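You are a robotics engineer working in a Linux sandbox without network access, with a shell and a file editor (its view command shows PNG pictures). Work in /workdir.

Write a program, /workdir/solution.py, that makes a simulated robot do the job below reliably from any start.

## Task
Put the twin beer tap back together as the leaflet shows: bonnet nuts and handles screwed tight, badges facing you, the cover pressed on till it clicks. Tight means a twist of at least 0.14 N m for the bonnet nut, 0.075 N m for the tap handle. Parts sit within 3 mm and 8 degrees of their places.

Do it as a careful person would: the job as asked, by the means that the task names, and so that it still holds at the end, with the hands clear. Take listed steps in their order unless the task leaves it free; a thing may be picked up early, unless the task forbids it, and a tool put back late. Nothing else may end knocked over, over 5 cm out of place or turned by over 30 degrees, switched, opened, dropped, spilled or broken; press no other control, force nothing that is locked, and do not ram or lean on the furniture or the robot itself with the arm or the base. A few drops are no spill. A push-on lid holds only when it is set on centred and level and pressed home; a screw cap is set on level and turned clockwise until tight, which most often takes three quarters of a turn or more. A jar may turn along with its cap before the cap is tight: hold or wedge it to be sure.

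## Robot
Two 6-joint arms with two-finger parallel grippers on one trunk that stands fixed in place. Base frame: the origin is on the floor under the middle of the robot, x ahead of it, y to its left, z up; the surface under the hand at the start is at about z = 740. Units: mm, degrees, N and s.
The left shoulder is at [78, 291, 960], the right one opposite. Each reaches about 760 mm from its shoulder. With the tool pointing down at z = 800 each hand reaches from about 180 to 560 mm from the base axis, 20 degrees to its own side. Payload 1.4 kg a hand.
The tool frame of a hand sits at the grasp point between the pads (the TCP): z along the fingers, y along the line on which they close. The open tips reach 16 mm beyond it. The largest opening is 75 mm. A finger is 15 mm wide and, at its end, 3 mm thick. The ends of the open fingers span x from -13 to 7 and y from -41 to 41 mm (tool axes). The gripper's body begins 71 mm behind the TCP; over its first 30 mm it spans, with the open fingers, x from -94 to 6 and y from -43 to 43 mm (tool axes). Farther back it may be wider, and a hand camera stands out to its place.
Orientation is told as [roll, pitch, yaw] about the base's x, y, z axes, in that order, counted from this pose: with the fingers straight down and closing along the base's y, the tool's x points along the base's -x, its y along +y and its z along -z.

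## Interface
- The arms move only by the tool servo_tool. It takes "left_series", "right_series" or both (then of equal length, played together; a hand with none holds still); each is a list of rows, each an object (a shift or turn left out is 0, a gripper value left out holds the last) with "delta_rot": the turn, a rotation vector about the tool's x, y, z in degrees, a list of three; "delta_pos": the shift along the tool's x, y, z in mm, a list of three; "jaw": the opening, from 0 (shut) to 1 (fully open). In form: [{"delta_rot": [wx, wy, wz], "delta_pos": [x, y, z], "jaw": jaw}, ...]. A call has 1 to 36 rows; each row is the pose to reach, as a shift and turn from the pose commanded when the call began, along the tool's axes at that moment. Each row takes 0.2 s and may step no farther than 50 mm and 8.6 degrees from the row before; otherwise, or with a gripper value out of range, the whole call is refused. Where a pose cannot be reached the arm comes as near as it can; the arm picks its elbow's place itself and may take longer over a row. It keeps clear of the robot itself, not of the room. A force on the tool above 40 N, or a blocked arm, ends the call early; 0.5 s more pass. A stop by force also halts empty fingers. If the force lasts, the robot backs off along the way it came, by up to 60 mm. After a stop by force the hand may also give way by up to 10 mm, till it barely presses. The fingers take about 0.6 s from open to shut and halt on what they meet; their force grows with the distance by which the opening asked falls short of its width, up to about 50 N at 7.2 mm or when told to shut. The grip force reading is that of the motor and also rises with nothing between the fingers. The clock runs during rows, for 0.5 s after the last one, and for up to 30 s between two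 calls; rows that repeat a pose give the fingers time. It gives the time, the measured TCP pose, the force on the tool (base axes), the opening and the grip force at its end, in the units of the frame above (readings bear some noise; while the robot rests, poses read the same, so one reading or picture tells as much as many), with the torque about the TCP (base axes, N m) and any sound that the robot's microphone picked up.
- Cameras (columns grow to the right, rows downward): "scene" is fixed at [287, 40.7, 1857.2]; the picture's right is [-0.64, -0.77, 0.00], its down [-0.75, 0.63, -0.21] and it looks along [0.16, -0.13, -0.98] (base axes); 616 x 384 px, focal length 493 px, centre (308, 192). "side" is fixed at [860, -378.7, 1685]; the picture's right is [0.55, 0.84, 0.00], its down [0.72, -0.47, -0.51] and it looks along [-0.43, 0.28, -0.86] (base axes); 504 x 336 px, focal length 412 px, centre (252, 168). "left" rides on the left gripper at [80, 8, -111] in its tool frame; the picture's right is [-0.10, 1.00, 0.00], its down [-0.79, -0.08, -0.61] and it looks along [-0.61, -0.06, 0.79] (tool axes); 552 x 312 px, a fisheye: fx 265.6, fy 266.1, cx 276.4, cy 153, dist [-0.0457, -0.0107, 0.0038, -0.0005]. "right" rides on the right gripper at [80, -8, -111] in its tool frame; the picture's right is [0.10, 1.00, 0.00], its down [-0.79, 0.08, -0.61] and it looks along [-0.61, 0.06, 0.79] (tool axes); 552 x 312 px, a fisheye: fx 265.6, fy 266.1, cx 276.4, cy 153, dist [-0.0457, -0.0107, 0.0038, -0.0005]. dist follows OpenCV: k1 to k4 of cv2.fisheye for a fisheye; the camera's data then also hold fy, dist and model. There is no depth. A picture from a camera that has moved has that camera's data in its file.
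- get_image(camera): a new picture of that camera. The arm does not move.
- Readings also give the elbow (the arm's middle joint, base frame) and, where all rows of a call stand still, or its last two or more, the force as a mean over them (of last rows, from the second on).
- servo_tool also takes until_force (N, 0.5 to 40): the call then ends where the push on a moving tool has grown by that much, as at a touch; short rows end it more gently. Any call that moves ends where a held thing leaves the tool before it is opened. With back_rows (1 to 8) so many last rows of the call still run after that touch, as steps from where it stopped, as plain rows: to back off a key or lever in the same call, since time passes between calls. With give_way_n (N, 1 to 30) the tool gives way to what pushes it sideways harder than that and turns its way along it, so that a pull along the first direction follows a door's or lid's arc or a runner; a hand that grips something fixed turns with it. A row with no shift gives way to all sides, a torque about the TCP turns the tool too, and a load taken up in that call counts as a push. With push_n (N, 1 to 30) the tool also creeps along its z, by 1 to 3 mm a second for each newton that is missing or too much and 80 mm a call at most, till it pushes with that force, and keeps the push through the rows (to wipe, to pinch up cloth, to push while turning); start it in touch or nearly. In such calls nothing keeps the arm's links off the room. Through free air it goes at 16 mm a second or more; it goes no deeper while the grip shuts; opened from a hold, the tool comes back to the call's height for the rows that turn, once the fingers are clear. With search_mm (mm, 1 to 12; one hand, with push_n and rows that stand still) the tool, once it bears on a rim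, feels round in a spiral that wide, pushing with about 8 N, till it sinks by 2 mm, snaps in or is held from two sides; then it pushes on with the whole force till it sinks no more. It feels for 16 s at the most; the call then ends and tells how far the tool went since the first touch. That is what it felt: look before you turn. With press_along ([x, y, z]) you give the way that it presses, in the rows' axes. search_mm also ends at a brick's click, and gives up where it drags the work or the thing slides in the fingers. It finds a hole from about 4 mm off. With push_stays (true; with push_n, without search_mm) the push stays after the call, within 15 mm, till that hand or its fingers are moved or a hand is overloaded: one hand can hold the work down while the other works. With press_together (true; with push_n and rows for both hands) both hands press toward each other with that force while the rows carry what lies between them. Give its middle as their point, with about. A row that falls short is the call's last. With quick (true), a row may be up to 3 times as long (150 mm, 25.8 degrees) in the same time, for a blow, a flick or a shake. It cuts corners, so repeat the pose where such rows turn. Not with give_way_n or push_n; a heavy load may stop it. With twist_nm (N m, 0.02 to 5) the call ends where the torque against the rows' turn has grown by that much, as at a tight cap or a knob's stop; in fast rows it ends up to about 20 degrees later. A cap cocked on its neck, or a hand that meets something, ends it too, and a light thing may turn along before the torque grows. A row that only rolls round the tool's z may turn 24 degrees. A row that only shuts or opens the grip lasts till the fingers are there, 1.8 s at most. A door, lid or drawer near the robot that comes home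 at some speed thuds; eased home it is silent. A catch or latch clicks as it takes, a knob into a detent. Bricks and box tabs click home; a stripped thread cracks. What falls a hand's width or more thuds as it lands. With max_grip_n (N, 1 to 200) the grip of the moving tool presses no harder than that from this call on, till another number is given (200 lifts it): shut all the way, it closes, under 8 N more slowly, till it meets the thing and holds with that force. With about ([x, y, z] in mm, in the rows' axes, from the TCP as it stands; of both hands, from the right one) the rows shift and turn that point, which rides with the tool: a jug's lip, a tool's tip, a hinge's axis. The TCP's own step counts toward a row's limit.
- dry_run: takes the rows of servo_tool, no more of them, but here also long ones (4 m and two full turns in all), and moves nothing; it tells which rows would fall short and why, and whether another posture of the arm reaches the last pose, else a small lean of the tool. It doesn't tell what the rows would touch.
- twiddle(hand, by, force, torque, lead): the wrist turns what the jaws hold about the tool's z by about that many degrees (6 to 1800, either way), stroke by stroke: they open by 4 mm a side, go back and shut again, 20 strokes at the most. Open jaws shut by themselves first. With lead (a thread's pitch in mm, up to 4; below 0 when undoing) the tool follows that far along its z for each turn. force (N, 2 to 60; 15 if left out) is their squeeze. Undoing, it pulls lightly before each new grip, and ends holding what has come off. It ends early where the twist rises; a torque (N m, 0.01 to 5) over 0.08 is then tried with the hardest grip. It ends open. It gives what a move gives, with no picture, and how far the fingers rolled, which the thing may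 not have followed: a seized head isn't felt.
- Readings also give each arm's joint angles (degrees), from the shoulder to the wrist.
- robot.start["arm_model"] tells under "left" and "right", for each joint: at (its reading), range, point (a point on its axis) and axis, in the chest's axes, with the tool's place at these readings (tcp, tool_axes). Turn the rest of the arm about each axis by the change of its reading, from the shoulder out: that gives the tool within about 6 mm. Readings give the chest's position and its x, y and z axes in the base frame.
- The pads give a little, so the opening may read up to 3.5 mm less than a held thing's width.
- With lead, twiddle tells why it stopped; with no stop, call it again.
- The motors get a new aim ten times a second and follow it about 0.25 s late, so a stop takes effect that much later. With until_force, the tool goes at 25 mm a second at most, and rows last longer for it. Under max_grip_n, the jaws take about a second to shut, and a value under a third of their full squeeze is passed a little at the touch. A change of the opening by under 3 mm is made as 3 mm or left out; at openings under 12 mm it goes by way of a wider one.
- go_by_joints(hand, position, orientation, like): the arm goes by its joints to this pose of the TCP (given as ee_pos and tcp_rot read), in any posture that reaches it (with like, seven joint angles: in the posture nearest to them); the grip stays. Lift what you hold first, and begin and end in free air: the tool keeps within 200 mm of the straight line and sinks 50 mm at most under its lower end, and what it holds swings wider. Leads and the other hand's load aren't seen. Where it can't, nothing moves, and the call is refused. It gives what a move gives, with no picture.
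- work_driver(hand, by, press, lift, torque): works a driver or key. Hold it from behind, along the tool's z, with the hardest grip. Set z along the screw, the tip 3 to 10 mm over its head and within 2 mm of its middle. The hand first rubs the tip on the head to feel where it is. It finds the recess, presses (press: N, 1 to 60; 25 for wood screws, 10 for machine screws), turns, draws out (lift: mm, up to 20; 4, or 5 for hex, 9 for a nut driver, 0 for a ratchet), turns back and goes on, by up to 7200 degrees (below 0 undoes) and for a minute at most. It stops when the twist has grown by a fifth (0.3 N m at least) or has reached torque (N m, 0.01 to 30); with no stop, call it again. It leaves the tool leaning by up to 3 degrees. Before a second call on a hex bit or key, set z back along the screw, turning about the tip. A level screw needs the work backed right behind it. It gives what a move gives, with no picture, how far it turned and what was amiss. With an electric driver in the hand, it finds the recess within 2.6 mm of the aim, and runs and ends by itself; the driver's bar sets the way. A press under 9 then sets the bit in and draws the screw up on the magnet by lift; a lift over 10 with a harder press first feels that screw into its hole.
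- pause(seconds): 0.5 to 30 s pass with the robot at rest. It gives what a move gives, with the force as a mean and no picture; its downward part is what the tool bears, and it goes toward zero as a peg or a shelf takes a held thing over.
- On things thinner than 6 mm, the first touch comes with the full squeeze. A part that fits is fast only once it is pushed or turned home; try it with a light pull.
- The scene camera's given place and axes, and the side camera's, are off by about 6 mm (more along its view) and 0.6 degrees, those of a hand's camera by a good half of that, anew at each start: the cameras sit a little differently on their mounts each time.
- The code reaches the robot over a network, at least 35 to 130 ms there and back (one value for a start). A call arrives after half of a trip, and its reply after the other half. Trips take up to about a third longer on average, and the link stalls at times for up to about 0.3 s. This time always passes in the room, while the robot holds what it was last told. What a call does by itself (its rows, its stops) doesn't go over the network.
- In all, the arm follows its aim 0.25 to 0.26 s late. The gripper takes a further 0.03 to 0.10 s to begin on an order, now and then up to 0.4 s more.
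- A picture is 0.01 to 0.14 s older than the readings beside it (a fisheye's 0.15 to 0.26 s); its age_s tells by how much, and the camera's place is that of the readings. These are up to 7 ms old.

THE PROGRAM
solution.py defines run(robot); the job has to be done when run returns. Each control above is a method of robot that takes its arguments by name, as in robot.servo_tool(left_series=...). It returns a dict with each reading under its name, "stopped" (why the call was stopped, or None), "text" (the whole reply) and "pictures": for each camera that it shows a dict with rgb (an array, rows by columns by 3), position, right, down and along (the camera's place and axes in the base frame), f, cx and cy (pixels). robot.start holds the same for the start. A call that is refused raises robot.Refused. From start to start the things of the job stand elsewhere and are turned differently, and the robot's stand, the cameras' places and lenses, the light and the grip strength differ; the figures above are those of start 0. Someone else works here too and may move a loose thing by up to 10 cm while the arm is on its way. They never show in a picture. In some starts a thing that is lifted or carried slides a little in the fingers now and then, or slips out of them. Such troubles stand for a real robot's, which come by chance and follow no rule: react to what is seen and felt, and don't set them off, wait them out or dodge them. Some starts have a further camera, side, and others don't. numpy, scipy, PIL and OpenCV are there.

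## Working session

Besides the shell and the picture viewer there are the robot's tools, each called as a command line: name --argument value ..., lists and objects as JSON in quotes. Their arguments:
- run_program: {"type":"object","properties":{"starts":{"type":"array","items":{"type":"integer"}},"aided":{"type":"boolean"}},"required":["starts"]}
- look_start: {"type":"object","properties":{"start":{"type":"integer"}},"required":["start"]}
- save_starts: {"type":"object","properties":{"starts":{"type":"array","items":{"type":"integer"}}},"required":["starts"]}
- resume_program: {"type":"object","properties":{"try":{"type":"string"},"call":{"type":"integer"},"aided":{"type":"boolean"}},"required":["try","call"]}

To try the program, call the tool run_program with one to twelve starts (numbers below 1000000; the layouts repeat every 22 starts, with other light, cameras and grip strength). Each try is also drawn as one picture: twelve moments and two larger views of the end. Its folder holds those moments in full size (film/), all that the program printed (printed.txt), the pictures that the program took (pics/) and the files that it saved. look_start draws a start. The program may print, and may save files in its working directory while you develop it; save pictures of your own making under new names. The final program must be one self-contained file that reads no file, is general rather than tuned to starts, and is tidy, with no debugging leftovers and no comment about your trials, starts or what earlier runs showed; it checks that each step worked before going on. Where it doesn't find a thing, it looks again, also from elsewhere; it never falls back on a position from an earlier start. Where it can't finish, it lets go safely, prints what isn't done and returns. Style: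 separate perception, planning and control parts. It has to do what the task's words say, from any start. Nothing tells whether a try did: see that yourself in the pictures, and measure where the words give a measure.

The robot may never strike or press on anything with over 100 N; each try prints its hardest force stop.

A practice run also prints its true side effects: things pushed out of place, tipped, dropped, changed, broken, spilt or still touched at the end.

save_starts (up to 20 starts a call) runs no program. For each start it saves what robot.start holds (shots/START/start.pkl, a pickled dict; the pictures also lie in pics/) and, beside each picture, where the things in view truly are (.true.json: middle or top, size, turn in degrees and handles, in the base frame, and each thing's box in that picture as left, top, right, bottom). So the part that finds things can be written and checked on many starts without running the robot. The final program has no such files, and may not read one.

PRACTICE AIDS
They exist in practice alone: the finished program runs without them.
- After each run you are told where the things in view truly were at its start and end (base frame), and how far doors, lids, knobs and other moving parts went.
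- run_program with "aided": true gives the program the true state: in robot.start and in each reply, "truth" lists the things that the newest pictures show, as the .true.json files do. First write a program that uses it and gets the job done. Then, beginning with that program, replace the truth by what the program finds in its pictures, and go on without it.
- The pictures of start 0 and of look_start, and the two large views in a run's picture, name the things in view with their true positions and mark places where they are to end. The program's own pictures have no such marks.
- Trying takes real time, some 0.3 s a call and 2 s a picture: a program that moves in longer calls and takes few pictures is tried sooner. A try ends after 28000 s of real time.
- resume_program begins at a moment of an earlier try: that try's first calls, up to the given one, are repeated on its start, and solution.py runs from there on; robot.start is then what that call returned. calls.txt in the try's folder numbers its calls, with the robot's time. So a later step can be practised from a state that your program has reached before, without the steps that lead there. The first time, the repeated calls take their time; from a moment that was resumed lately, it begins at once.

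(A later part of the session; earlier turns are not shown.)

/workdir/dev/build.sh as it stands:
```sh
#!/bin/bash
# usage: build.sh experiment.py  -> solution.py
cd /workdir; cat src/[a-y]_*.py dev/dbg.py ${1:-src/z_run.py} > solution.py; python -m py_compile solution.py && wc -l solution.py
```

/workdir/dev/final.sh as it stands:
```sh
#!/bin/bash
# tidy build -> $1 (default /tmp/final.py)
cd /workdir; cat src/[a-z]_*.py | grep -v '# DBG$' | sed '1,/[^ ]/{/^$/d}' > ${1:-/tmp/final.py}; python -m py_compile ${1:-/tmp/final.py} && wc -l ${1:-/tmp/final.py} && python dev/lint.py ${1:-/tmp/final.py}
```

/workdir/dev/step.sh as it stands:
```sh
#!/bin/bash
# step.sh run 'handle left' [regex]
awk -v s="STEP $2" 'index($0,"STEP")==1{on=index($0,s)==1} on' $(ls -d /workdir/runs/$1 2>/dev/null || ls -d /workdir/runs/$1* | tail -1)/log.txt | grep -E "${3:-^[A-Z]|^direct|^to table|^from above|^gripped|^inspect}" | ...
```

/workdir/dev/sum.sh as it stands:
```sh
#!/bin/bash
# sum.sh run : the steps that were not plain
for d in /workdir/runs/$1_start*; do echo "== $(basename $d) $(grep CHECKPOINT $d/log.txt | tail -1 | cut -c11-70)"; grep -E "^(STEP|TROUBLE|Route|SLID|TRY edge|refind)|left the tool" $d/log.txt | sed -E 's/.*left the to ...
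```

run_program --starts '[139,141,142,143,144,145,146,147]'

```text
start 139: the program ran to its end; ended at 1493 s after 874 calls; force stops 0; side effects: none; picture: runs/103_start139/film.png
truly, at the start (base frame, mm): seat ring middle [303.0, 132.0, 746.0], turned 115.0 degrees; ball lever middle [523.0, 123.0, 788.0], turned -96.0 degrees; friction ring middle [716.0, 6.0, 744.0], turned 164.0 degrees; beer badge middle [514.0, 49.0, 783.0], turned -96.0 degrees; seat ring middle [325.0, -523.0, 746.0], turned -125.0 degrees; ball lever middle [537.0, -425.0, 788.0], turned -90.0 degrees; friction ring middle [618.0, -358.0, 744.0], turned 148.0 degrees; water badge middle [537.0, -350.0, 783.0], turned -90.0 degrees; bonnet nut middle [509.0, 185.0, 767.0], turned -128.0 degrees; tap handle middle [629.0, 82.0, 751.0], turned 76.0 degrees; bonnet nut middle [681.0, -534.0, 757.0], turned -133.0 degrees; tap handle middle [371.0, -435.0, 751.0], turned 30.0 degrees; manifold cover middle [454.0, -194.0, 747.0], turned 18.0 degrees; parts board middle [497.0, -425.0, 759.0], turned -90.0 degrees; parts board middle [483.0, 128.0, 759.0], turned -96.0 degrees
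truly, at the end (base frame, mm): ball lever middle [506.0, -91.0, 855.0], turned -90.0 degrees; friction ring middle [507.0, -91.0, 858.0], turned -17.0 degrees; beer badge middle [582.0, -90.0, 861.0], turned -90.0 degrees; ball lever middle [507.0, -230.0, 855.0], turned -91.0 degrees; friction ring middle [508.0, -230.0, 858.0], turned 131.0 degrees; water badge middle [582.0, -231.0, 861.0], turned -90.0 degrees; bonnet nut middle [507.0, -90.0, 849.0], turned -159.0 degrees; tap handle middle [506.0, -91.0, 922.0], turned -93.0 degrees; bonnet nut middle [507.0, -230.0, 849.0], turned -133.0 degrees; tap handle middle [507.0, -230.0, 922.0], turned 142.0 degrees; manifold cover middle [582.0, -160.0, 843.0], turned 88.0 degrees; parts board middle [497.0, -425.0, 759.0], turned -90.0 degrees; parts board middle [483.0, 128.0, 759.0], turned -96.0 degrees

start 141: the program ran to its end; ended at 1374 s after 795 calls; force stops 0; side effects: none; picture: runs/103_start141/film.png
truly, at the start (base frame, mm): seat ring middle [361.0, 114.0, 756.0], turned -138.0 degrees; ball lever middle [456.0, 220.0, 788.0], turned -85.0 degrees; friction ring middle [472.0, 282.0, 754.0], turned 9.0 degrees; beer badge middle [462.0, 146.0, 783.0], turned -85.0 degrees; seat ring middle [391.0, -152.0, 746.0], turned 114.0 degrees; ball lever middle [537.0, -275.0, 788.0], turned -90.0 degrees; friction ring middle [653.0, -230.0, 744.0], turned 69.0 degrees; water badge middle [537.0, -200.0, 783.0], turned -90.0 degrees; bonnet nut middle [544.0, 221.0, 757.0], turned 155.0 degrees; tap handle middle [332.0, 355.0, 755.0], turned 43.0 degrees; bonnet nut middle [653.0, -327.0, 757.0], turned 28.0 degrees; tap handle middle [369.0, -221.0, 751.0], turned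 -159.0 degrees; manifold cover middle [385.0, 41.0, 747.0], turned -131.0 degrees; parts board middle [416.0, 217.0, 759.0], turned -85.0 degrees; parts board middle [497.0, -275.0, 759.0], turned -90.0 degrees
truly, at the end (base frame, mm): seat ring middle [507.0, 60.0, 839.0], turned -151.0 degrees; ball lever middle [506.0, 60.0, 855.0], turned -91.0 degrees; friction ring middle [506.0, 60.0, 858.0], turned -29.0 degrees; beer badge middle [583.0, 59.0, 861.0], turned -90.0 degrees; ball lever middle [506.0, -81.0, 855.0], turned -90.0 degrees; friction ring middle [506.0, -80.0, 858.0], turned 86.0 degrees; water badge middle [580.0, -80.0, 861.0], turned -91.0 degrees; bonnet nut middle [507.0, 60.0, 849.0], turned 127.0 degrees; tap handle middle [506.0, 60.0, 922.0], turned -120.0 degrees; bonnet nut middle [507.0, -80.0, 849.0], turned 48.0 degrees; tap handle middle [506.0, -81.0, 922.0], turned -150.0 degrees; manifold cover middle [582.0, -10.0, 843.0], turned -151.0 degrees; parts board middle [416.0, 217.0, 759.0], turned -85.0 degrees; parts board middle [497.0, -275.0, 759.0], turned -90.0 degrees

start 142: the program ran to its end; ended at 1519 s after 888 calls; force stops 0; side effects: none; picture: runs/103_start142/film.png
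truly, at the start (base frame, mm): seat ring middle [511.0, 61.0, 749.0], turned 62.0 degrees; ball lever middle [626.0, 319.0, 788.0], turned -76.0 degrees; friction ring middle [413.0, 117.0, 744.0], turned 10.0 degrees; beer badge middle [644.0, 246.0, 783.0], turned -76.0 degrees; seat ring middle [459.0, 12.0, 746.0], turned -42.0 degrees; ball lever middle [440.0, -208.0, 788.0], turned -101.0 degrees; friction ring middle [680.0, -336.0, 744.0], turned -27.0 degrees; water badge middle [454.0, -134.0, 783.0], turned -101.0 degrees; bonnet nut middle [320.0, 362.0, 757.0], turned 176.0 degrees; tap handle middle [565.0, 324.0, 761.0], turned 149.0 degrees; bonnet nut middle [518.0, -439.0, 757.0], turned 35.0 degrees; tap handle middle [423.0, -35.0, 751.0], turned -108.0 degrees; manifold cover middle [282.0, 79.0, 747.0], turned -115.0 degrees; parts board middle [401.0, -200.0, 759.0], turned -101.0 degrees; parts board middle [587.0, 309.0, 759.0], turned -76.0 degrees
truly, at the end (base frame, mm): ball lever middle [506.0, 110.0, 855.0], turned -91.0 degrees; beer badge middle [582.0, 110.0, 861.0], turned -90.0 degrees; seat ring middle [507.0, 110.0, 839.0], turned -30.0 degrees; ball lever middle [506.0, -30.0, 855.0], turned -92.0 degrees; friction ring middle [507.0, -30.0, 858.0], turned -5.0 degrees; water badge middle [580.0, -30.0, 861.0], turned -90.0 degrees; bonnet nut middle [507.0, 110.0, 849.0], turned 105.0 degrees; tap handle middle [506.0, 110.0, 922.0], turned -143.0 degrees; bonnet nut middle [507.0, -30.0, 849.0], turned 85.0 degrees; tap handle middle [506.0, -30.0, 922.0], turned -39.0 degrees; manifold cover middle [582.0, 40.0, 843.0], turned -76.0 degrees; parts board middle [401.0, -200.0, 759.0], turned -101.0 degrees; parts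 board middle [587.0, 309.0, 759.0], turned -76.0 degrees

start 143: the program ran to its end; ended at 1391 s after 786 calls; force stops 0; side effects: none; picture: runs/103_start143/film.png
truly, at the start (base frame, mm): seat ring middle [284.0, 123.0, 746.0], turned 57.0 degrees; ball lever middle [520.0, 224.0, 788.0], turned -113.0 degrees; friction ring middle [481.0, -63.0, 750.0], turned -75.0 degrees; beer badge middle [490.0, 155.0, 783.0], turned -113.0 degrees; seat ring middle [432.0, -215.0, 756.0], turned 17.0 degrees; ball lever middle [498.0, -330.0, 788.0], turned -92.0 degrees; friction ring middle [350.0, -132.0, 744.0], turned -11.0 degrees; water badge middle [501.0, -256.0, 783.0], turned -92.0 degrees; bonnet nut middle [578.0, 62.0, 761.0], turned -40.0 degrees; tap handle middle [450.0, 287.0, 760.0], turned 164.0 degrees; bonnet nut middle [224.0, -95.0, 757.0], turned 89.0 degrees; tap handle middle [314.0, -381.0, 751.0], turned -178.0 degrees; manifold cover middle [367.0, -37.0, 747.0], turned 62.0 degrees; parts board middle [483.0, 239.0, 759.0], turned -113.0 degrees; parts board middle [458.0, -329.0, 759.0], turned -92.0 degrees
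truly, at the end (base frame, mm): ball lever middle [457.0, 9.0, 855.0], turned -90.0 degrees; beer badge middle [532.0, 10.0, 861.0], turned -89.0 degrees; seat ring middle [457.0, -130.0, 839.0], turned 60.0 degrees; ball lever middle [457.0, -130.0, 855.0], turned -93.0 degrees; friction ring middle [457.0, -130.0, 858.0], turned -31.0 degrees; water badge middle [532.0, -130.0, 861.0], turned -90.0 degrees; bonnet nut middle [457.0, 10.0, 849.0], turned 9.0 degrees; tap handle middle [457.0, 9.0, 922.0], turned 141.0 degrees; bonnet nut middle [457.0, -130.0, 849.0], turned 137.0 degrees; tap handle middle [457.0, -130.0, 922.0], turned -150.0 degrees; manifold cover middle [532.0, -60.0, 843.0], turned 52.0 degrees; parts board middle [458.0, -329.0, 759.0], turned -92.0 degrees; parts board middle [483.0, 239.0, 759.0], turned -113.0 degrees

start 144: the program ran to its end; ended at 1463 s after 806 calls; force stops 0; side effects: none; picture: runs/103_start144/film.png
truly, at the start (base frame, mm): seat ring middle [691.0, 63.0, 746.0], turned -140.0 degrees; ball lever middle [495.0, 139.0, 788.0], turned -81.0 degrees; friction ring middle [413.0, -58.0, 744.0], turned -104.0 degrees; beer badge middle [506.0, 65.0, 783.0], turned -81.0 degrees; seat ring middle [428.0, -544.0, 749.0], turned -180.0 degrees; ball lever middle [526.0, -403.0, 788.0], turned -86.0 degrees; friction ring middle [398.0, -257.0, 744.0], turned 126.0 degrees; water badge middle [522.0, -329.0, 783.0], turned -86.0 degrees; bonnet nut middle [607.0, 162.0, 757.0], turned -152.0 degrees; tap handle middle [408.0, 315.0, 751.0], turned -92.0 degrees; bonnet nut middle [650.0, -355.0, 757.0], turned -103.0 degrees; tap handle middle [621.0, -471.0, 751.0], turned -168.0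 degrees; manifold cover middle [292.0, -425.0, 747.0], turned 84.0 degrees; parts board middle [487.0, -406.0, 759.0], turned -86.0 degrees; parts board middle [455.0, 133.0, 759.0], turned -81.0 degrees
truly, at the end (base frame, mm): seat ring middle [507.0, -90.0, 839.0], turned -148.0 degrees; ball lever middle [506.0, -91.0, 855.0], turned -91.0 degrees; friction ring middle [506.0, -91.0, 858.0], turned -129.0 degrees; beer badge middle [582.0, -91.0, 861.0], turned -90.0 degrees; seat ring middle [507.0, -230.0, 839.0], turned 149.0 degrees; ball lever middle [506.0, -231.0, 855.0], turned -90.0 degrees; friction ring middle [507.0, -231.0, 858.0], turned 118.0 degrees; water badge middle [582.0, -230.0, 861.0], turned -91.0 degrees; bonnet nut middle [507.0, -90.0, 849.0], turned -152.0 degrees; tap handle middle [506.0, -91.0, 922.0], turned -171.0 degrees; bonnet nut middle [507.0, -230.0, 849.0], turned -114.0 degrees; tap handle middle [506.0, -231.0, 922.0], turned -157.0 degrees; manifold cover middle [582.0, -160.0, 843.0], turned -175.0 degrees; parts board middle [455.0, 133.0, 759.0], turned -81.0 degrees; parts board middle [487.0, -406.0, 759.0], turned -86.0 degrees

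start 145: the program ran to its end; ended at 1407 s after 794 calls; force stops 0; side effects: none; picture: runs/103_start145/film.png
truly, at the start (base frame, mm): seat ring middle [482.0, -32.0, 746.0], turned 126.0 degrees; ball lever middle [544.0, 125.0, 788.0], turned -113.0 degrees; friction ring middle [351.0, -187.0, 744.0], turned 137.0 degrees; beer badge middle [514.0, 56.0, 783.0], turned -113.0 degrees; seat ring middle [437.0, -134.0, 746.0], turned 143.0 degrees; ball lever middle [537.0, -425.0, 788.0], turned -90.0 degrees; friction ring middle [437.0, -354.0, 754.0], turned 66.0 degrees; water badge middle [537.0, -350.0, 783.0], turned -90.0 degrees; bonnet nut middle [362.0, 87.0, 756.0], turned 65.0 degrees; tap handle middle [575.0, 69.0, 758.0], turned -69.0 degrees; bonnet nut middle [610.0, -527.0, 757.0], turned 54.0 degrees; tap handle middle [309.0, -219.0, 751.0], turned 69.0 degrees; manifold cover middle [333.0, -315.0, 747.0], turned 33.0 degrees; parts board middle [507.0, 140.0, 759.0], turned -113.0 degrees; parts board middle [497.0, -425.0, 759.0], turned -90.0 degrees
truly, at the end (base frame, mm): seat ring middle [507.0, -90.0, 839.0], turned 120.0 degrees; ball lever middle [506.0, -90.0, 855.0], turned -92.0 degrees; friction ring middle [506.0, -90.0, 858.0], turned 118.0 degrees; beer badge middle [582.0, -90.0, 861.0], turned -90.0 degrees; seat ring middle [507.0, -230.0, 839.0], turned 122.0 degrees; ball lever middle [506.0, -231.0, 855.0], turned -91.0 degrees; friction ring middle [507.0, -230.0, 858.0], turned 82.0 degrees; water badge middle [582.0, -230.0, 861.0], turned -90.0 degrees; bonnet nut middle [507.0, -90.0, 849.0], turned 14.0 degrees; tap handle middle [506.0, -90.0, 922.0], turned 67.0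 degrees; bonnet nut middle [507.0, -230.0, 849.0], turned 74.0 degrees; tap handle middle [506.0, -231.0, 922.0], turned -115.0 degrees; manifold cover middle [582.0, -160.0, 843.0], turned 12.0 degrees; parts board middle [497.0, -425.0, 759.0], turned -90.0 degrees; parts board middle [507.0, 140.0, 759.0], turned -113.0 degrees

start 146: the program ran to its end; ended at 1346 s after 733 calls; force stops 0; side effects: none; picture: runs/103_start146/film.png
truly, at the start (base frame, mm): seat ring middle [431.0, 256.0, 750.0], turned -150.0 degrees; ball lever middle [466.0, 127.0, 788.0], turned -96.0 degrees; friction ring middle [545.0, 161.0, 744.0], turned -12.0 degrees; beer badge middle [458.0, 53.0, 783.0], turned -96.0 degrees; seat ring middle [320.0, -161.0, 746.0], turned 142.0 degrees; ball lever middle [487.0, -425.0, 788.0], turned -90.0 degrees; friction ring middle [550.0, -350.0, 744.0], turned 7.0 degrees; water badge middle [487.0, -350.0, 783.0], turned -90.0 degrees; bonnet nut middle [404.0, 292.0, 757.0], turned 10.0 degrees; tap handle middle [297.0, -1.0, 751.0], turned -10.0 degrees; bonnet nut middle [316.0, -259.0, 757.0], turned -87.0 degrees; tap handle middle [377.0, -507.0, 760.0], turned 82.0 degrees; manifold cover middle [231.0, -374.0, 747.0], turned 6.0 degrees; parts board middle [426.0, 132.0, 759.0], turned -96.0 degrees; parts board middle [447.0, -425.0, 759.0], turned -90.0 degrees
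truly, at the end (base frame, mm): ball lever middle [457.0, -90.0, 855.0], turned -91.0 degrees; friction ring middle [457.0, -90.0, 858.0], turned -30.0 degrees; beer badge middle [532.0, -90.0, 861.0], turned -89.0 degrees; seat ring middle [457.0, -231.0, 839.0], turned 150.0 degrees; ball lever middle [457.0, -230.0, 855.0], turned -91.0 degrees; friction ring middle [457.0, -230.0, 858.0], turned 68.0 degrees; water badge middle [532.0, -230.0, 861.0], turned -90.0 degrees; bonnet nut middle [457.0, -90.0, 849.0], turned -176.0 degrees; tap handle middle [457.0, -91.0, 922.0], turned -137.0 degrees; bonnet nut middle [457.0, -230.0, 849.0], turned -116.0 degrees; tap handle middle [457.0, -230.0, 922.0], turned 145.0 degrees; manifold cover middle [532.0, -160.0, 843.0], turned 66.0 degrees; parts board middle [426.0, 132.0, 759.0], turned -96.0 degrees; parts board middle [447.0, -425.0, 759.0], turned -90.0 degrees

start 147: the program ran to its end; ended at 1791 s after 990 calls; force stops 0; side effects: none; picture: runs/103_start147/film.png
truly, at the start (base frame, mm): seat ring middle [434.0, 162.0, 746.0], turned 79.0 degrees; ball lever middle [537.0, 305.0, 788.0], turned -90.0 degrees; friction ring middle [499.0, 41.0, 744.0], turned 21.0 degrees; beer badge middle [537.0, 230.0, 783.0], turned -90.0 degrees; seat ring middle [330.0, -381.0, 746.0], turned 20.0 degrees; ball lever middle [620.0, -244.0, 788.0], turned -72.0 degrees; friction ring middle [555.0, -161.0, 754.0], turned 125.0 degrees; water badge middle [596.0, -173.0, 783.0], turned -72.0 degrees; bonnet nut middle [333.0, 343.0, 757.0], turned -1.0 degrees; tap handle middle [543.0, 175.0, 750.0], turned 84.0 degrees; bonnet nut middle [314.0, -101.0, 757.0], turned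 -14.0 degrees; tap handle middle [575.0, -212.0, 761.0], turned 6.0 degrees; manifold cover middle [412.0, 54.0, 747.0], turned -57.0 degrees; parts board middle [497.0, 305.0, 759.0], turned -90.0 degrees; parts board middle [582.0, -257.0, 759.0], turned -72.0 degrees
truly, at the end (base frame, mm): ball lever middle [506.0, 110.0, 855.0], turned -91.0 degrees; beer badge middle [582.0, 109.0, 861.0], turned -90.0 degrees; ball lever middle [507.0, -31.0, 855.0], turned -91.0 degrees; water badge middle [580.0, -30.0, 861.0], turned -90.0 degrees; bonnet nut middle [507.0, 110.0, 849.0], turned -69.0 degrees; tap handle middle [506.0, 110.0, 922.0], turned 61.0 degrees; bonnet nut middle [507.0, -30.0, 849.0], turned -45.0 degrees; tap handle middle [507.0, -31.0, 922.0], turned -111.0 degrees; manifold cover middle [582.0, 40.0, 843.0], turned -58.0 degrees; parts board middle [496.0, 308.0, 759.0], turned -90.0 degrees; parts board middle [582.0, -257.0, 759.0], turned -72.0 degrees
```

```bash
cd /workdir; dev/sum.sh 103 420; grep -c CREEP runs/103_*/log.txt; grep -h "CREEP True" runs/103_*/log.txt | wc -l; grep "DARK" runs/10[03]_*/log.txt
```

```text
== 103_start139  0 call 873 real 1288 cpu 191 rss 454
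friction ring left: fric drag 3.52 left 57 46 [134 167 4] 0 | fric drag 2.56 left 50 37 [100 184 10] 89 | fric fit 4.02 left 40 40 [15 216 4] 0 | e | 
handle left: hand rest 2.66 left 29 30 [48 242 10] 88 | hand fit 0.66 right 17 70 [-298 165 10] 87 | e | 
== 103_start141  0 call 794 real 1260 cpu 157 rss 452
badge right: badg fit 1.45 right 36 36 [-45 -190 44] 0 | refind [0.77 0.74 0.61] | e | e | e | refind [0.79 0.76] | 
== 103_start142  0 call 887 real 1286 cpu 211 rss 453
seat ring left: seat drag 1.82 right 45 45 [-71 21 9] 91 | seat rest 5.21 left 35 0 [-87 26 9] 90 | seat fit 1 left 31 30 [-123 -27 6] 1 | e | 
handle right: hand rest 2.09 left 43 41 [-159 -75 10] 88 | hand fit 0.59 left 7 80 [-257 18 10] 87 | e | 
== 103_start143  0 call 785 real 1192 cpu 157 rss 456
bonnet nut left: bonn fit 1.92 left 42 40 [48 124 18] 2 | S [-7.74 0.04 1.01 -1.27 -10.61 -0.99] | refind [0.7 0.67] | DROP | 
bonnet nut right: bonn rest 2.64 right 30 30 [-308 -34 17] 0 | S [0.76 0.16 -2.09 -0.27 0.63 -0.12] | bonn fit 0.73 right 10 10 [-193 2 18] 1 | refind [0.68 0.65] | 
== 103_start144  0 call 805 real 1258 cpu 166 rss 457
seat ring right: seat rest 3.89 right 2 0 [-155 -384 9] 88 | seat fit 2.03 left 30 60 [-287 163 9] 90 | e | 
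handle right: hand rest 1.85 right 25 20 [39 -312 10] 87 | hand fit 0.73 right 18 70 [-285 162 10] 88 | e | 
== 103_start145  0 call 793 real 1215 cpu 151 rss 454
== 103_start146  0 call 732 real 1165 cpu 148 rss 453
== 103_start147  0 call 989 real 1463 cpu 241 rss 453
handle left: hand drag 3.21 left 44 44 [-40 136 11] 87 | hand drag 2.84 left 50 50 [-70 143 11] 87 | hand fit 2.79 left 38 50 [-90 119 10] 87 | DROP | !the left hand was stopped on its way | hand drag 2.04 left 46 46 [-100 99 10] 87 | hand rest 2.91 left 26 20 [-100 106 10] 87 | S [1.19 -0.94 2.81 -0.05 2.17 0.67] | hand fit 0.71 right 7 80 [-259 -10 11] 87 | e | e | e | 
badge right: badg fit 1.46 right 28 28 [14 -213 44] 0 | refind [0.7 0.68 0.65] | S [2.18 -1.79 -1.73 2.77 4.6 0.05] | e | e | e | e | e | refind [0.78 0.74] | 
runs/103_start139/log.txt:4
runs/103_start141/log.txt:2
runs/103_start142/log.txt:0
runs/103_start143/log.txt:0
runs/103_start144/log.txt:2
runs/103_start145/log.txt:0
runs/103_start146/log.txt:1
runs/103_start147/log.txt:1
10
```

```bash
cd /workdir; cat dev/sum.sh | head -20; dev/step.sh 103_start143 'bonnet nut left' 'STROKE|RESISTS|leaves|left the|slip|gripped|SLID|T [0-9]+ ' 200 | head -50
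```

```text
#!/bin/bash
# sum.sh run : the steps that were not plain
for d in /workdir/runs/$1_start*; do echo "== $(basename $d) $(grep CHECKPOINT $d/log.txt | tail -1 | cut -c11-70)"; grep -E "^(STEP|TROUBLE|Route|SLID|TRY edge|refind)|left the tool" $d/log.txt | sed -E 's/.*left the tool.*/DROP/; s/^TROUBLE.* (left|right) (the|no|there|a) /!\2 /; s/^TRY edge.*/e/; s/^Route //; s/^SLID/S/; s/[(),\x27]//g; s/\.0\b//g' | cut -c1-75 | awk '/^STEP/{printf "\n%s: ", substr($0,6); next}{printf "%s | ", $0}' | grep -E "!|rest|drag|inf|DROP|e \| e \| e" | cut -c1-${2:-600}; done
T 61 - fit 0.48 off [120.8,51.4,-91.4] tilt 4 F [-8,1,0]
T 62 - fit 0.47 off [120.4,51.2,-91.6] tilt 4 F [-8,1,2]
gripped 32.9 34.0
SLID [-7.74,0.04,1.01,-1.27,-10.61,-0.99]
T 63 H fit 0.66 off [118.6,45.4,-58.9] tilt 14 F [-6,1,0]
T 64 H fit 0.64 off [0.2,1.5,75.9] tilt 0 F [2,-2,0]
T 65 H fit 0.64 off [0.6,-0.9,32.2] tilt 0 F [2,0,1]
T 66 H fit 0.63 off [1.9,-2.2,19.0] tilt 0 F [-4,3,-1]
T 67 H fit 0.63 off [-0.3,-0.2,7.9] tilt 0 F [0,0,-3]
T 68 H fit 0.65 off [4.2,-2.0,5.6] tilt 1 F [0,0,2]
T 69 H fit 0.62 off [1.4,-1.5,4.0] tilt 2 F [-3,2,2]
T 70 - fit 0.65 off [1.3,-1.6,3.9] tilt 2 F [0,-1,-2]
T 71 - fit 0.70 off [0.5,0.6,4.6] tilt 2 F [3,-1,1]
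T 72 - fit 0.66 off [0.3,0.7,4.4] tilt 1 F [-6,-5,-2]
T 73 - fit 0.72 off [0.1,0.7,4.3] tilt 1 F [-4,-3,-1]
STROKE 119.63 0.03 33.4 False
STROKE 239.39 0.06 33.4 False
STROKE 358.63 0.12 33.4 False
T 74 - fit 0.72 off [-0.1,0.6,3.0] tilt 1 F [-7,-5,-1]
STROKE 478.12 0.06 33.4 False
STROKE 597.36 0.07 33.4 False
STROKE 716.47 0.07 33.4 False
T 75 - fit 0.70 off [0.0,0.5,1.3] tilt 1 F [4,3,1]
STROKE 835.48 0.06 33.4 False
STROKE 954.73 0.1 33.4 False
STROKE 1073.57 0.11 32.7 False
T 76 - fit 0.70 off [0.0,0.4,-0.1] tilt 1 F [-5,-3,0]
  send r 19 to [470.6,6.2,866.0] err [26.3,-4.8,7.7] [-2.2,-7.7,8.4] F [-0.2,-0.2,-0.2] T [0.02,-0.08,0.0] w 0.0 39.1 {'twist_nm': 0.2} stopped in row 18 (right hand): the held thing left the tool; th
STROKE 1184.07 0.0 0.0 True
RESISTS [0.18,0.4,0.59] 0.22
```

```bash
cd /workdir; grep -l "twist_nm.*left the tool" runs/0[6-9]*_start*/log.txt runs/1*_start*/log.txt | wc -l; ls runs/0[6-9]*_start*/log.txt runs/1*_start*/log.txt | wc -l; grep -h "twist_nm.*left the tool" runs/0[6-9]*_start*/log.txt runs/1*_start*/log.txt | cut -c1-140; grep -B3 -A12 "twist_nm.*left the tool" runs/103_start143/log.txt | cut -c1-420;  dev/step.sh 103_start147 'handle left' 'Route|gripped|left the|TROUBLE|SLID|T [0-9]+ ' 220 | head -30
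```

```text
4
169
  send l 19 to [505.4, 291.0, 857.8] err [22.1, -13.9, -1.1] [-5.2, -3.5, 21.3] F [0.3, 0.3, 0.6] T [-0.03, -0.07, -0.03] w 0.0 40.4 {'twist
  send r 19 to [530.3, -99.5, 864.9] err [27.1, -8.2, 7.5] [-3.7, -7.2, 13.7] F [-0.4, -0.1, -0.8] T [-0.05, -0.1, 0.0] w 0.0 42.1 {'twist_n
  send r 19 to [469.9, 5.6, 865.8] err [25.8, -3.8, 8.1] [-2.0, -7.6, 8.2] F [-5.9, -5.3, -1.4] T [-0.02, -0.07, 0.0] w 0.0 38.2 {'twist_nm'
  send r 19 to [470.6, 6.2, 866.0] err [26.3, -4.8, 7.7] [-2.2, -7.7, 8.4] F [-0.2, -0.2, -0.2] T [0.02, -0.08, 0.0] w 0.0 39.1 {'twist_nm':
improve right doubt 2.5 ['tap', 'left board', 'right board', 'part'] [[230.0, 378.0], [25.0, 36.0], [0.0, 0.0], [143.0, 205.0]]
T 76 bonnet - fit 0.70 off [0.0, 0.4, -0.1] tilt 1 F [-5, -3, 0]
  send r 2 to [448.1, 5.7, 861.4] err [1.1, -0.2, -0.8] [0.1, -0.5, -0.1] F [-5.6, -3.6, 0.0] T [0.03, -0.05, -0.06] w 32.7 28.3 {'max_grip_n': 30} 
  send r 19 to [470.6, 6.2, 866.0] err [26.3, -4.8, 7.7] [-2.2, -7.7, 8.4] F [-0.2, -0.2, -0.2] T [0.02, -0.08, 0.0] w 0.0 39.1 {'twist_nm': 0.2} stopped in row 18 (right hand): the held thing left the tool; the commanded pose is now the measured one
STROKE 1184.07 0.0 0.0 True
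  send r 2 to [466.7, 4.9, 863.4] err [-3.9, -1.2, -3.1] [-0.2, 1.0, 0.1] F [3.7, 3.4, 0.6] T [-0.06, -0.04, 0.01] w 44.6 0.0 {'max_grip_n': 200} 
  send r 17 to [444.7, 5.5, 861.2] err [-3.2, 1.2, 0.6] [0.1, 0.7, -0.2] F [2.8, 1.7, 0.8] T [-0.05, -0.01, -0.07] w 44.6 0.1  
  send r 2 to [447.9, 6.1, 861.3] err [0.0, 1.7, 0.9] [0.2, -0.1, 0.3] F [-4.9, -4.6, -0.4] T [0.14, -0.29, -0.01] w 33.4 27.7 {'max_grip_n': 30} 
  send r 3 to [446.9, 7.7, 861.3] err [-0.4, 3.3, 1.1] [0.8, -0.2, 1.7] F [1.6, -0.4, 1.1] T [-0.04, 0.08, 0.18] w 33.2 27.2  
  send r 3 to [447.9, 8.2, 861.0] err [1.1, 3.7, 0.9] [1.0, -0.5, 3.1] F [-3.4, -4.2, 0.4] T [0.16, -0.16, 0.4] w 32.5 28.2  
  send r 3 to [447.4, 8.1, 861.0] err [1.0, 3.6, 1.0] [0.8, -0.9, 3.5] F [8.4, 5.0, 2.8] T [-0.05, 0.07, 0.59] w 33.2 31.6  
RESISTS [0.18, 0.4, 0.59] 0.22
  send r 2 to [442.9, 5.9, 860.4] err [-3.4, 1.5, -0.1] [0.6, 0.7, 1.0] F [-1.4, -1.5, -0.8] T [0.07, -0.03, 0.04] w 45.2 0.2 {'max_grip_n': 200} 
  send r 5 to [443.7, 4.6, 860.7] err [-4.1, 0.4, -0.1] [0.1, 0.9, -0.1] F [-5.1, -3.4, -0.8] T [0.01, -0.07, -0.04] w 45.2 0.1  
  send r 5 to [446.1, 4.6, 905.9] err [-1.5, 0.3, 0.3] [0.1, 0.7, -0.1] F [-7.2, -4.4, -1.9] T [0.02, -0.08, -0.03] w 45.2 0.2  
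CHECKPOINT 5 call 380 real 730 cpu 84 rss 456
Route hand drag 3.21 ('left',44,44) [-40.0,136.0,11.0] 87
T 102 - fit 0.77 off [71.9,19.3,0.2] tilt 86 F [-3,0,0]
T 103 - fit 0.74 off [71.9,19.4,0.1] tilt 86 F [-2,0,2]
Route hand drag 2.84 ('left',50,50) [-70.0,143.0,11.0] 87
T 104 - fit 0.82 off [74.0,18.1,-0.1] tilt 86 F [-4,1,2]
T 105 - fit 0.69 off [73.2,18.4,0.5] tilt 86 F [-2,1,2]
Route hand fit 2.79 ('left',38,50) [-90.0,119.0,10.0] 87
T 106 - fit 0.75 off [27.1,52.5,-130.8] tilt 86 F [-4,1,1]
T 107 - fit 0.75 off [27.0,52.4,-130.7] tilt 86 F [-3,1,2]
gripped 20.1 20.5
T 108 H fit 0.72 off [27.9,51.9,-88.7] tilt 86 F [0,-1,-4]
  send l 21 to [462.7,168.8,903.9] err [-37.0,48.3,-55.4] [54.2,-61.9,-42.1] F [1.0,-1.4,-2.2] T [0.01,-0.09,-0.03] w 0.0 46.0  stopped in row 5 (left hand): the held thing left the tool; the commanded pose is now the me
TROUBLE handle left the left hand was stopped on its way
Route hand drag 2.04 ('left',46,46) [-100.0,99.0,10.0] 87
T 109 - fit 0.72 off [72.0,20.4,0.1] tilt 87 F [-4,1,2]
T 110 - fit 0.69 off [71.7,20.4,-0.0] tilt 87 F [-1,0,2]
Route hand rest 2.91 ('left',26,20) [-100.0,106.0,10.0] 87
T 111 - fit 0.75 off [200.4,170.0,-3.3] tilt 87 F [0,0,-1]
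T 112 - fit 0.76 off [200.3,170.0,-3.3] tilt 87 F [-3,0,2]
gripped 22.0 21.71
T 113 H fit 0.77 off [198.9,170.4,37.4] tilt 85 F [0,0,-2]
SLID [1.19,-0.94,2.81,-0.05,2.17,0.67]
T 114 H fit 0.80 off [-0.3,-1.2,32.1] tilt 88 F [0,1,1]
T 115 H fit 0.78 off [-0.5,-0.5,6.3] tilt 90 F [-1,0,1]
Route hand fit 0.71 ('right',7,80) [-259.0,-10.0,11.0] 87
T 116 - fit 0.75 off [-183.5,-122.0,-130.4] tilt 87 F [-3,-5,0]
T 117 - fit 0.72 off [-183.3,-122.2,-130.4] tilt 87 F [-2,-2,0]
gripped 16.1 17
T 118 H fit 0.70 off [-183.5,-121.7,-88.7] tilt 86 F [2,2,-2]
T 119 H fit 0.67 off [-7.5,0.4,27.6] tilt 1 F [-1,0,2]
```

```bash
cd /workdir; for f in runs/0[5-9]*_start*/log.txt runs/1*_start*/log.txt; do awk -v f=$(basename $(dirname $f)) '/^STEP/{s=$2" "$3" "$4} /^Route/{r=$2" "$3} (/left the tool/ && !/twist_nm/) {print f, s, r, "LEFT"} /^TROUBLE.*slipped/{print f, s, r, "slipped"}' $f; done | awk '{k=$1" "$2" "$3; if(k!=last)print; last=k}' > /tmp/slips.txt; wc -l /tmp/slips.txt; awk '{print $2}' /tmp/slips.txt | sort | uniq -c; grep -v -E "bonnet|handle" /tmp/slips.txt; cat /tmp/slips.txt | awk '{print $1}' | sed 's/.*start//' | sort -n | uniq | tr '\n' ' '
```

```text
21 /tmp/slips.txt
      7 bonnet
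     12 handle
      2 seat
075_start54 seat ring right hand rest LEFT
099_start131 seat ring right seat fit LEFT
6 10 11 13 18 20 22 28 38 45 46 54 65 69 74 122 131 135 137 147 
```

```bash
cd /workdir; cat dev/x_noside.py; dev/final.sh /workdir/dev/final_v2.py >/dev/null; dev/build.sh dev/x_noside.py
```

```text
def run(robot):
    robot = Counted(robot); robot.start = dict(robot.start, pictures={k: v for k, v in robot.start["pictures"].items() if k != "side"})
    job = Job(Cell(robot))
    try:
        job.cell.look_round()
        checkpoint(job, len(job.steps))  # DBG
        job.work()
    except Exception as trouble:  # Whatever went wrong, the hands must let go and get clear.
        dbg("TROUBLE FATAL", __import__("traceback").format_exc())  # DBG
        print("Stopped: %s." % trouble)
        open_steps = [kind.name if kind is COVER else "%s %s" % (side, kind.name) for kind, side in job.steps]
        print("Not done: %s." % ", ".join(open_steps))
        with suppress(Exception):
            job.let_go(job.steps[0][1])
    for arm in job.cell.arms.values():
        try:
            job.cell.park(arm)
        except Trouble as trouble:
            print("The %s hand could not be parked: %s." % (arm.side, trouble))
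3131 solution.py
```

run_program --starts '[148,149,150,151,152,153,154,155]'

```text
start 148: the program ran to its end; ended at 1548 s after 885 calls; force stops 0; side effects: none; picture: runs/104_start148/film.png
truly, at the start (base frame, mm): seat ring middle [485.0, 421.0, 746.0], turned -161.0 degrees; ball lever middle [481.0, 229.0, 788.0], turned -80.0 degrees; friction ring middle [330.0, -59.0, 744.0], turned -147.0 degrees; beer badge middle [494.0, 155.0, 783.0], turned -80.0 degrees; seat ring middle [700.0, -410.0, 746.0], turned 56.0 degrees; ball lever middle [593.0, -298.0, 788.0], turned -76.0 degrees; friction ring middle [314.0, -376.0, 744.0], turned 59.0 degrees; water badge middle [574.0, -226.0, 783.0], turned -76.0 degrees; bonnet nut middle [435.0, 59.0, 757.0], turned -164.0 degrees; tap handle middle [421.0, 290.0, 761.0], turned -103.0 degrees; bonnet nut middle [411.0, -266.0, 757.0], turned 52.0 degrees; tap handle middle [646.0, -394.0, 760.0], turned 176.0 degrees; manifold cover middle [276.0, 12.0, 747.0], turned 40.0 degrees; parts board middle [441.0, 222.0, 759.0], turned -80.0 degrees
truly, at the end (base frame, mm): ball lever middle [456.0, 9.0, 855.0], turned -91.0 degrees; beer badge middle [533.0, 9.0, 861.0], turned -89.0 degrees; ball lever middle [457.0, -130.0, 855.0], turned -91.0 degrees; friction ring middle [457.0, -131.0, 858.0], turned 135.0 degrees; water badge middle [532.0, -130.0, 861.0], turned -90.0 degrees; bonnet nut middle [457.0, 10.0, 849.0], turned -164.0 degrees; tap handle middle [456.0, 9.0, 922.0], turned 115.0 degrees; bonnet nut middle [457.0, -130.0, 849.0], turned -24.0 degrees; tap handle middle [457.0, -130.0, 922.0], turned -156.0 degrees; manifold cover middle [532.0,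 -60.0, 843.0], turned -10.0 degrees; parts board middle [441.0, 222.0, 759.0], turned -80.0 degrees; parts board middle [554.0, -308.0, 759.0], turned -76.0 degrees

start 149: the program ran to its end; ended at 1539 s after 827 calls; force stops 0; side effects: none; picture: runs/104_start149/film.png
truly, at the start (base frame, mm): seat ring middle [464.0, -22.0, 746.0], turned -114.0 degrees; ball lever middle [488.0, 296.0, 788.0], turned -69.0 degrees; friction ring middle [434.0, -67.0, 744.0], turned -23.0 degrees; beer badge middle [515.0, 226.0, 783.0], turned -69.0 degrees; seat ring middle [548.0, 99.0, 752.0], turned 27.0 degrees; ball lever middle [535.0, -318.0, 788.0], turned -88.0 degrees; friction ring middle [544.0, -161.0, 744.0], turned 154.0 degrees; water badge middle [532.0, -243.0, 783.0], turned -88.0 degrees; bonnet nut middle [367.0, 177.0, 757.0], turned 100.0 degrees; tap handle middle [624.0, 203.0, 751.0], turned -23.0 degrees; bonnet nut middle [504.0, -428.0, 767.0], turned -10.0 degrees; tap handle middle [475.0, -292.0, 761.0], turned 63.0 degrees; manifold cover middle [367.0, -46.0, 747.0], turned -139.0 degrees; parts board middle [450.0, 282.0, 759.0], turned -69.0 degrees; parts board middle [495.0, -319.0, 759.0], turned -88.0 degrees
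truly, at the end (base frame, mm): ball lever middle [507.0, 60.0, 855.0], turned -90.0 degrees; friction ring middle [507.0, 60.0, 858.0], turned -20.0 degrees; beer badge middle [583.0, 60.0, 861.0], turned -90.0 degrees; ball lever middle [507.0, -80.0, 855.0], turned -90.0 degrees; friction ring middle [507.0, -80.0, 858.0], turned 157.0 degrees; water badge middle [582.0, -80.0, 861.0], turned -91.0 degrees; bonnet nut middle [507.0, 60.0, 849.0], turned -170.0 degrees; tap handle middle [507.0, 60.0, 922.0], turned 120.0 degrees; bonnet nut middle [507.0, -80.0, 849.0], turned 29.0 degrees; tap handle middle [507.0, -80.0, 922.0], turned -62.0 degrees; manifold cover middle [582.0, -10.0, 843.0], turned -149.0 degrees; parts board middle [450.0, 282.0, 759.0], turned -69.0 degrees; parts board middle [495.0, -319.0, 759.0], turned -87.0 degrees

start 150: the program ran to its end; ended at 1515 s after 846 calls; force stops 0; side effects: none; picture: runs/104_start150/film.png
truly, at the start (base frame, mm): seat ring middle [364.0, 112.0, 746.0], turned -4.0 degrees; ball lever middle [540.0, 143.0, 788.0], turned -82.0 degrees; friction ring middle [490.0, 10.0, 750.0], turned -169.0 degrees; beer badge middle [551.0, 69.0, 783.0], turned -82.0 degrees; seat ring middle [443.0, -195.0, 746.0], turned 146.0 degrees; ball lever middle [471.0, -399.0, 788.0], turned -61.0 degrees; friction ring middle [570.0, -217.0, 750.0], turned 154.0 degrees; water badge middle [435.0, -333.0, 783.0], turned -61.0 degrees; bonnet nut middle [429.0, -128.0, 757.0], turned -6.0 degrees; tap handle middle [393.0, 341.0, 751.0], turned 108.0 degrees; bonnet nut middle [393.0, -371.0, 767.0], turned 133.0 degrees; tap handle middle [479.0, -282.0, 750.0], turned 68.0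 degrees; manifold cover middle [292.0, -123.0, 747.0], turned -56.0 degrees; parts board middle [500.0, 138.0, 759.0], turned -82.0 degrees; parts board middle [436.0, -418.0, 759.0], turned -61.0 degrees
truly, at the end (base frame, mm): seat ring middle [457.0, -90.0, 839.0], turned -33.0 degrees; ball lever middle [456.0, -91.0, 855.0], turned -90.0 degrees; friction ring middle [457.0, -90.0, 858.0], turned -171.0 degrees; beer badge middle [532.0, -90.0, 861.0], turned -89.0 degrees; ball lever middle [457.0, -230.0, 855.0], turned -91.0 degrees; water badge middle [532.0, -230.0, 861.0], turned -91.0 degrees; bonnet nut middle [457.0, -90.0, 849.0], turned -26.0 degrees; tap handle middle [456.0, -91.0, 922.0], turned -127.0 degrees; bonnet nut middle [457.0, -230.0, 849.0], turned 133.0 degrees; tap handle middle [457.0, -230.0, 922.0], turned -120.0 degrees; manifold cover middle [532.0, -160.0, 843.0], turned -96.0 degrees; parts board middle [436.0, -418.0, 759.0], turned -61.0 degrees; parts board middle [500.0, 138.0, 759.0], turned -82.0 degrees

start 151: the program ran to its end; ended at 1396 s after 776 calls; force stops 0; side effects: none; picture: runs/104_start151/film.png
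truly, at the start (base frame, mm): seat ring middle [393.0, 218.0, 749.0], turned 95.0 degrees; ball lever middle [527.0, 144.0, 788.0], turned -90.0 degrees; friction ring middle [597.0, 49.0, 744.0], turned -56.0 degrees; beer badge middle [528.0, 69.0, 783.0], turned -90.0 degrees; seat ring middle [542.0, -483.0, 756.0], turned -48.0 degrees; ball lever middle [560.0, -399.0, 788.0], turned -89.0 degrees; friction ring middle [401.0, -229.0, 744.0], turned 143.0 degrees; water badge middle [558.0, -324.0, 783.0], turned -89.0 degrees; bonnet nut middle [448.0, 116.0, 767.0], turned 32.0 degrees; tap handle middle [340.0, 67.0, 751.0], turned -116.0 degrees; bonnet nut middle [667.0, -289.0, 757.0], turned 84.0 degrees; tap handle middle [475.0, -418.0, 761.0], turned 132.0 degrees; manifold cover middle [312.0, -312.0, 747.0], turned -112.0 degrees; parts board middle [487.0, 144.0, 759.0], turned -90.0 degrees; parts board middle [520.0, -400.0, 759.0], turned -89.0 degrees
truly, at the end (base frame, mm): ball lever middle [506.0, -41.0, 855.0], turned -92.0 degrees; beer badge middle [580.0, -41.0, 861.0], turned -90.0 degrees; seat ring middle [507.0, -180.0, 839.0], turned 0.0 degrees; ball lever middle [506.0, -181.0, 855.0], turned -92.0 degrees; friction ring middle [507.0, -180.0, 858.0], turned 129.0 degrees; water badge middle [580.0, -180.0, 861.0], turned -90.0 degrees; bonnet nut middle [507.0, -40.0, 849.0], turned 22.0 degrees; tap handle middle [506.0, -41.0, 922.0], turned 161.0 degrees; bonnet nut middle [507.0, -180.0, 849.0], turned 115.0 degrees; tap handle middle [506.0, -181.0, 922.0], turned -174.0 degrees; manifold cover middle [582.0, -110.0, 843.0], turned -143.0 degrees; parts board middle [487.0, 144.0, 759.0], turned -90.0 degrees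; parts board middle [520.0, -400.0, 759.0], turned -89.0 degrees

start 152: the program ran to its end; ended at 4321 s after 2424 calls; force stops 1, the hardest at 40 N; side effects: none; picture: runs/104_start152/film.png
truly, at the start (base frame, mm): seat ring middle [479.0, 88.0, 746.0], turned 164.0 degrees; ball lever middle [557.0, 244.0, 788.0], turned -87.0 degrees; friction ring middle [419.0, 54.0, 744.0], turned 58.0 degrees; beer badge middle [561.0, 169.0, 783.0], turned -87.0 degrees; seat ring middle [444.0, -159.0, 746.0], turned -66.0 degrees; ball lever middle [475.0, -373.0, 788.0], turned -112.0 degrees; friction ring middle [352.0, -414.0, 754.0], turned 173.0 degrees; water badge middle [503.0, -303.0, 783.0], turned -112.0 degrees; bonnet nut middle [294.0, -37.0, 757.0], turned -41.0 degrees; tap handle middle [528.0, 377.0, 757.0], turned 18.0 degrees; bonnet nut middle [478.0, -263.0, 767.0], turned -101.0 degrees; tap handle middle [326.0, -502.0, 751.0], turned -159.0 degrees; manifold cover middle [424.0, -45.0, 747.0], turned -63.0 degrees; parts board middle [517.0, 241.0, 759.0], turned -87.0 degrees; parts board middle [438.0, -358.0, 759.0], turned -112.0 degrees
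truly, at the end (base frame, mm): seat ring middle [479.0, 88.0, 746.0], turned 164.0 degrees; ball lever middle [557.0, 244.0, 788.0], turned -87.0 degrees; friction ring middle [419.0, 54.0, 744.0], turned 58.0 degrees; beer badge middle [561.0, 169.0, 783.0], turned -87.0 degrees; seat ring middle [444.0, -159.0, 746.0], turned -66.0 degrees; ball lever middle [474.0, -374.0, 788.0], turned -112.0 degrees; friction ring middle [351.0, -415.0, 754.0], turned 173.0 degrees; water badge middle [502.0, -304.0, 783.0], turned -112.0 degrees; bonnet nut middle [294.0, -37.0, 757.0], turned -41.0 degrees; tap handle middle [528.0, 377.0, 757.0], turned 18.0 degrees; bonnet nut middle [464.0, -265.0, 767.0], turned -99.0 degrees; tap handle middle [326.0, -502.0, 751.0], turned -159.0 degrees; manifold cover middle [338.0, -23.0, 747.0], turned 19.0 degrees; parts board middle [437.0, -359.0, 759.0], turned -112.0 degrees; parts board middle [517.0, 241.0, 759.0], turned -87.0 degrees
Stopped: the cover could not be brought to its place.
Not done: cover, left seat ring, right seat ring, left ball lever, right ball lever, left friction ring, right friction ring, left bonnet nut, right bonnet nut, left handle, right handle, left badge, right badge.

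start 153: the program ran to its end; ended at 1430 s after 810 calls; force stops 0; side effects: none; picture: runs/104_start153/film.png
truly, at the start (base frame, mm): seat ring middle [564.0, 27.0, 746.0], turned 13.0 degrees; ball lever middle [487.0, 155.0, 788.0], turned -90.0 degrees; friction ring middle [405.0, 298.0, 744.0], turned 40.0 degrees; beer badge middle [487.0, 80.0, 783.0], turned -90.0 degrees; seat ring middle [311.0, -83.0, 746.0], turned -125.0 degrees; ball lever middle [459.0, -357.0, 788.0], turned -90.0 degrees; friction ring middle [620.0, -469.0, 744.0], turned -53.0 degrees; water badge middle [458.0, -282.0, 783.0], turned -90.0 degrees; bonnet nut middle [276.0, 304.0, 757.0], turned -163.0 degrees; tap handle middle [323.0, 88.0, 751.0], turned -88.0 degrees; bonnet nut middle [493.0, -451.0, 767.0], turned 1.0 degrees; tap handle middle [466.0, -551.0, 751.0], turned -152.0 degrees; manifold cover middle [614.0, 181.0, 747.0], turned -69.0 degrees; parts board middle [447.0, 155.0, 759.0], turned -90.0 degrees; parts board middle [419.0, -357.0, 759.0], turned -90.0 degrees
truly, at the end (base frame, mm): seat ring middle [457.0, -40.0, 839.0], turned 59.0 degrees; ball lever middle [456.0, -41.0, 855.0], turned -91.0 degrees; friction ring middle [457.0, -41.0, 858.0], turned -24.0 degrees; beer badge middle [533.0, -41.0, 861.0], turned -90.0 degrees; seat ring middle [457.0, -180.0, 839.0], turned -149.0 degrees; ball lever middle [457.0, -180.0, 855.0], turned -90.0 degrees; friction ring middle [457.0, -180.0, 858.0], turned -50.0 degrees; water badge middle [532.0, -181.0, 861.0], turned -91.0 degrees; bonnet nut middle [457.0, -40.0, 849.0], turned 90.0 degrees; tap handle middle [456.0, -41.0, 922.0], turned -151.0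 degrees; bonnet nut middle [457.0, -180.0, 849.0], turned 40.0 degrees; tap handle middle [457.0, -180.0, 922.0], turned -164.0 degrees; manifold cover middle [532.0, -110.0, 843.0], turned -46.0 degrees; parts board middle [419.0, -357.0, 759.0], turned -90.0 degrees; parts board middle [447.0, 155.0, 759.0], turned -90.0 degrees

start 154: the program ran to its end; ended at 1541 s after 855 calls; force stops 0; side effects: none; picture: runs/104_start154/film.png
truly, at the start (base frame, mm): seat ring middle [669.0, 201.0, 746.0], turned -77.0 degrees; ball lever middle [547.0, 189.0, 788.0], turned -85.0 degrees; friction ring middle [512.0, -75.0, 744.0], turned -126.0 degrees; beer badge middle [553.0, 114.0, 783.0], turned -85.0 degrees; seat ring middle [540.0, -192.0, 749.0], turned 3.0 degrees; ball lever middle [542.0, -339.0, 788.0], turned -89.0 degrees; friction ring middle [329.0, -373.0, 744.0], turned -37.0 degrees; water badge middle [540.0, -264.0, 783.0], turned -89.0 degrees; bonnet nut middle [431.0, -10.0, 757.0], turned -172.0 degrees; tap handle middle [456.0, 322.0, 755.0], turned 47.0 degrees; bonnet nut middle [366.0, -233.0, 757.0], turned 152.0 degrees; tap handle middle [508.0, -372.0, 761.0], turned 179.0 degrees; manifold cover middle [438.0, -75.0, 747.0], turned -50.0 degrees; parts board middle [507.0, 186.0, 759.0], turned -85.0 degrees; parts board middle [502.0, -340.0, 759.0], turned -89.0 degrees
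truly, at the end (base frame, mm): seat ring middle [507.0, 10.0, 839.0], turned -91.0 degrees; ball lever middle [506.0, 10.0, 855.0], turned -90.0 degrees; beer badge middle [583.0, 10.0, 861.0], turned -90.0 degrees; seat ring middle [507.0, -130.0, 839.0], turned 60.0 degrees; ball lever middle [507.0, -131.0, 855.0], turned -92.0 degrees; friction ring middle [508.0, -130.0, 858.0], turned -62.0 degrees; water badge middle [583.0, -130.0, 861.0], turned -90.0 degrees; bonnet nut middle [507.0, 10.0, 849.0], turned -178.0 degrees; tap handle middle [506.0, 10.0, 922.0], turned 139.0 degrees; bonnet nut middle [507.0, -130.0, 849.0], turned 153.0 degrees; tap handle middle [507.0, -131.0, 922.0], turned -178.0 degrees; manifold cover middle [582.0, -60.0, 843.0], turned -60.0 degrees; parts board middle [502.0, -340.0, 759.0], turned -89.0 degrees; parts board middle [507.0, 186.0, 759.0], turned -85.0 degrees

start 155: the program ran to its end; ended at 1429 s after 828 calls; force stops 0; side effects: none; picture: runs/104_start155/film.png
truly, at the start (base frame, mm): seat ring middle [370.0, -96.0, 746.0], turned 100.0 degrees; ball lever middle [509.0, 276.0, 788.0], turned -90.0 degrees; friction ring middle [570.0, 47.0, 750.0], turned -111.0 degrees; beer badge middle [509.0, 201.0, 783.0], turned -90.0 degrees; seat ring middle [390.0, -431.0, 746.0], turned -55.0 degrees; ball lever middle [448.0, -271.0, 788.0], turned -97.0 degrees; friction ring middle [481.0, -337.0, 751.0], turned 155.0 degrees; water badge middle [457.0, -197.0, 783.0], turned -97.0 degrees; bonnet nut middle [315.0, 61.0, 757.0], turned -160.0 degrees; tap handle middle [382.0, 6.0, 751.0], turned 96.0 degrees; bonnet nut middle [408.0, -184.0, 767.0], turned 87.0 degrees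; tap handle middle [587.0, -322.0, 751.0], turned -73.0 degrees; manifold cover middle [241.0, 0.0, 747.0], turned 32.0 degrees; parts board middle [469.0, 276.0, 759.0], turned -90.0 degrees; parts board middle [408.0, -266.0, 759.0], turned -97.0 degrees
truly, at the end (base frame, mm): seat ring middle [457.0, 60.0, 839.0], turned 118.0 degrees; ball lever middle [457.0, 60.0, 855.0], turned -92.0 degrees; friction ring middle [457.0, 60.0, 858.0], turned 71.0 degrees; beer badge middle [533.0, 59.0, 861.0], turned -89.0 degrees; seat ring middle [457.0, -80.0, 839.0], turned 1.0 degrees; ball lever middle [457.0, -80.0, 855.0], turned -91.0 degrees; friction ring middle [457.0, -79.0, 858.0], turned -178.0 degrees; water badge middle [530.0, -80.0, 861.0], turned -91.0 degrees; bonnet nut middle [457.0, 60.0, 849.0], turned -139.0 degrees; tap handle middle [457.0, 60.0, 922.0], turned -116.0 degrees; bonnet nut middle [457.0, -80.0, 849.0], turned 106.0 degrees; tap handle middle [457.0, -80.0, 922.0], turned -154.0 degrees; manifold cover middle [532.0, -10.0, 843.0], turned -29.0 degrees; parts board middle [408.0, -266.0, 759.0], turned -97.0 degrees; parts board middle [469.0, 276.0, 759.0], turned -90.0 degrees
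```

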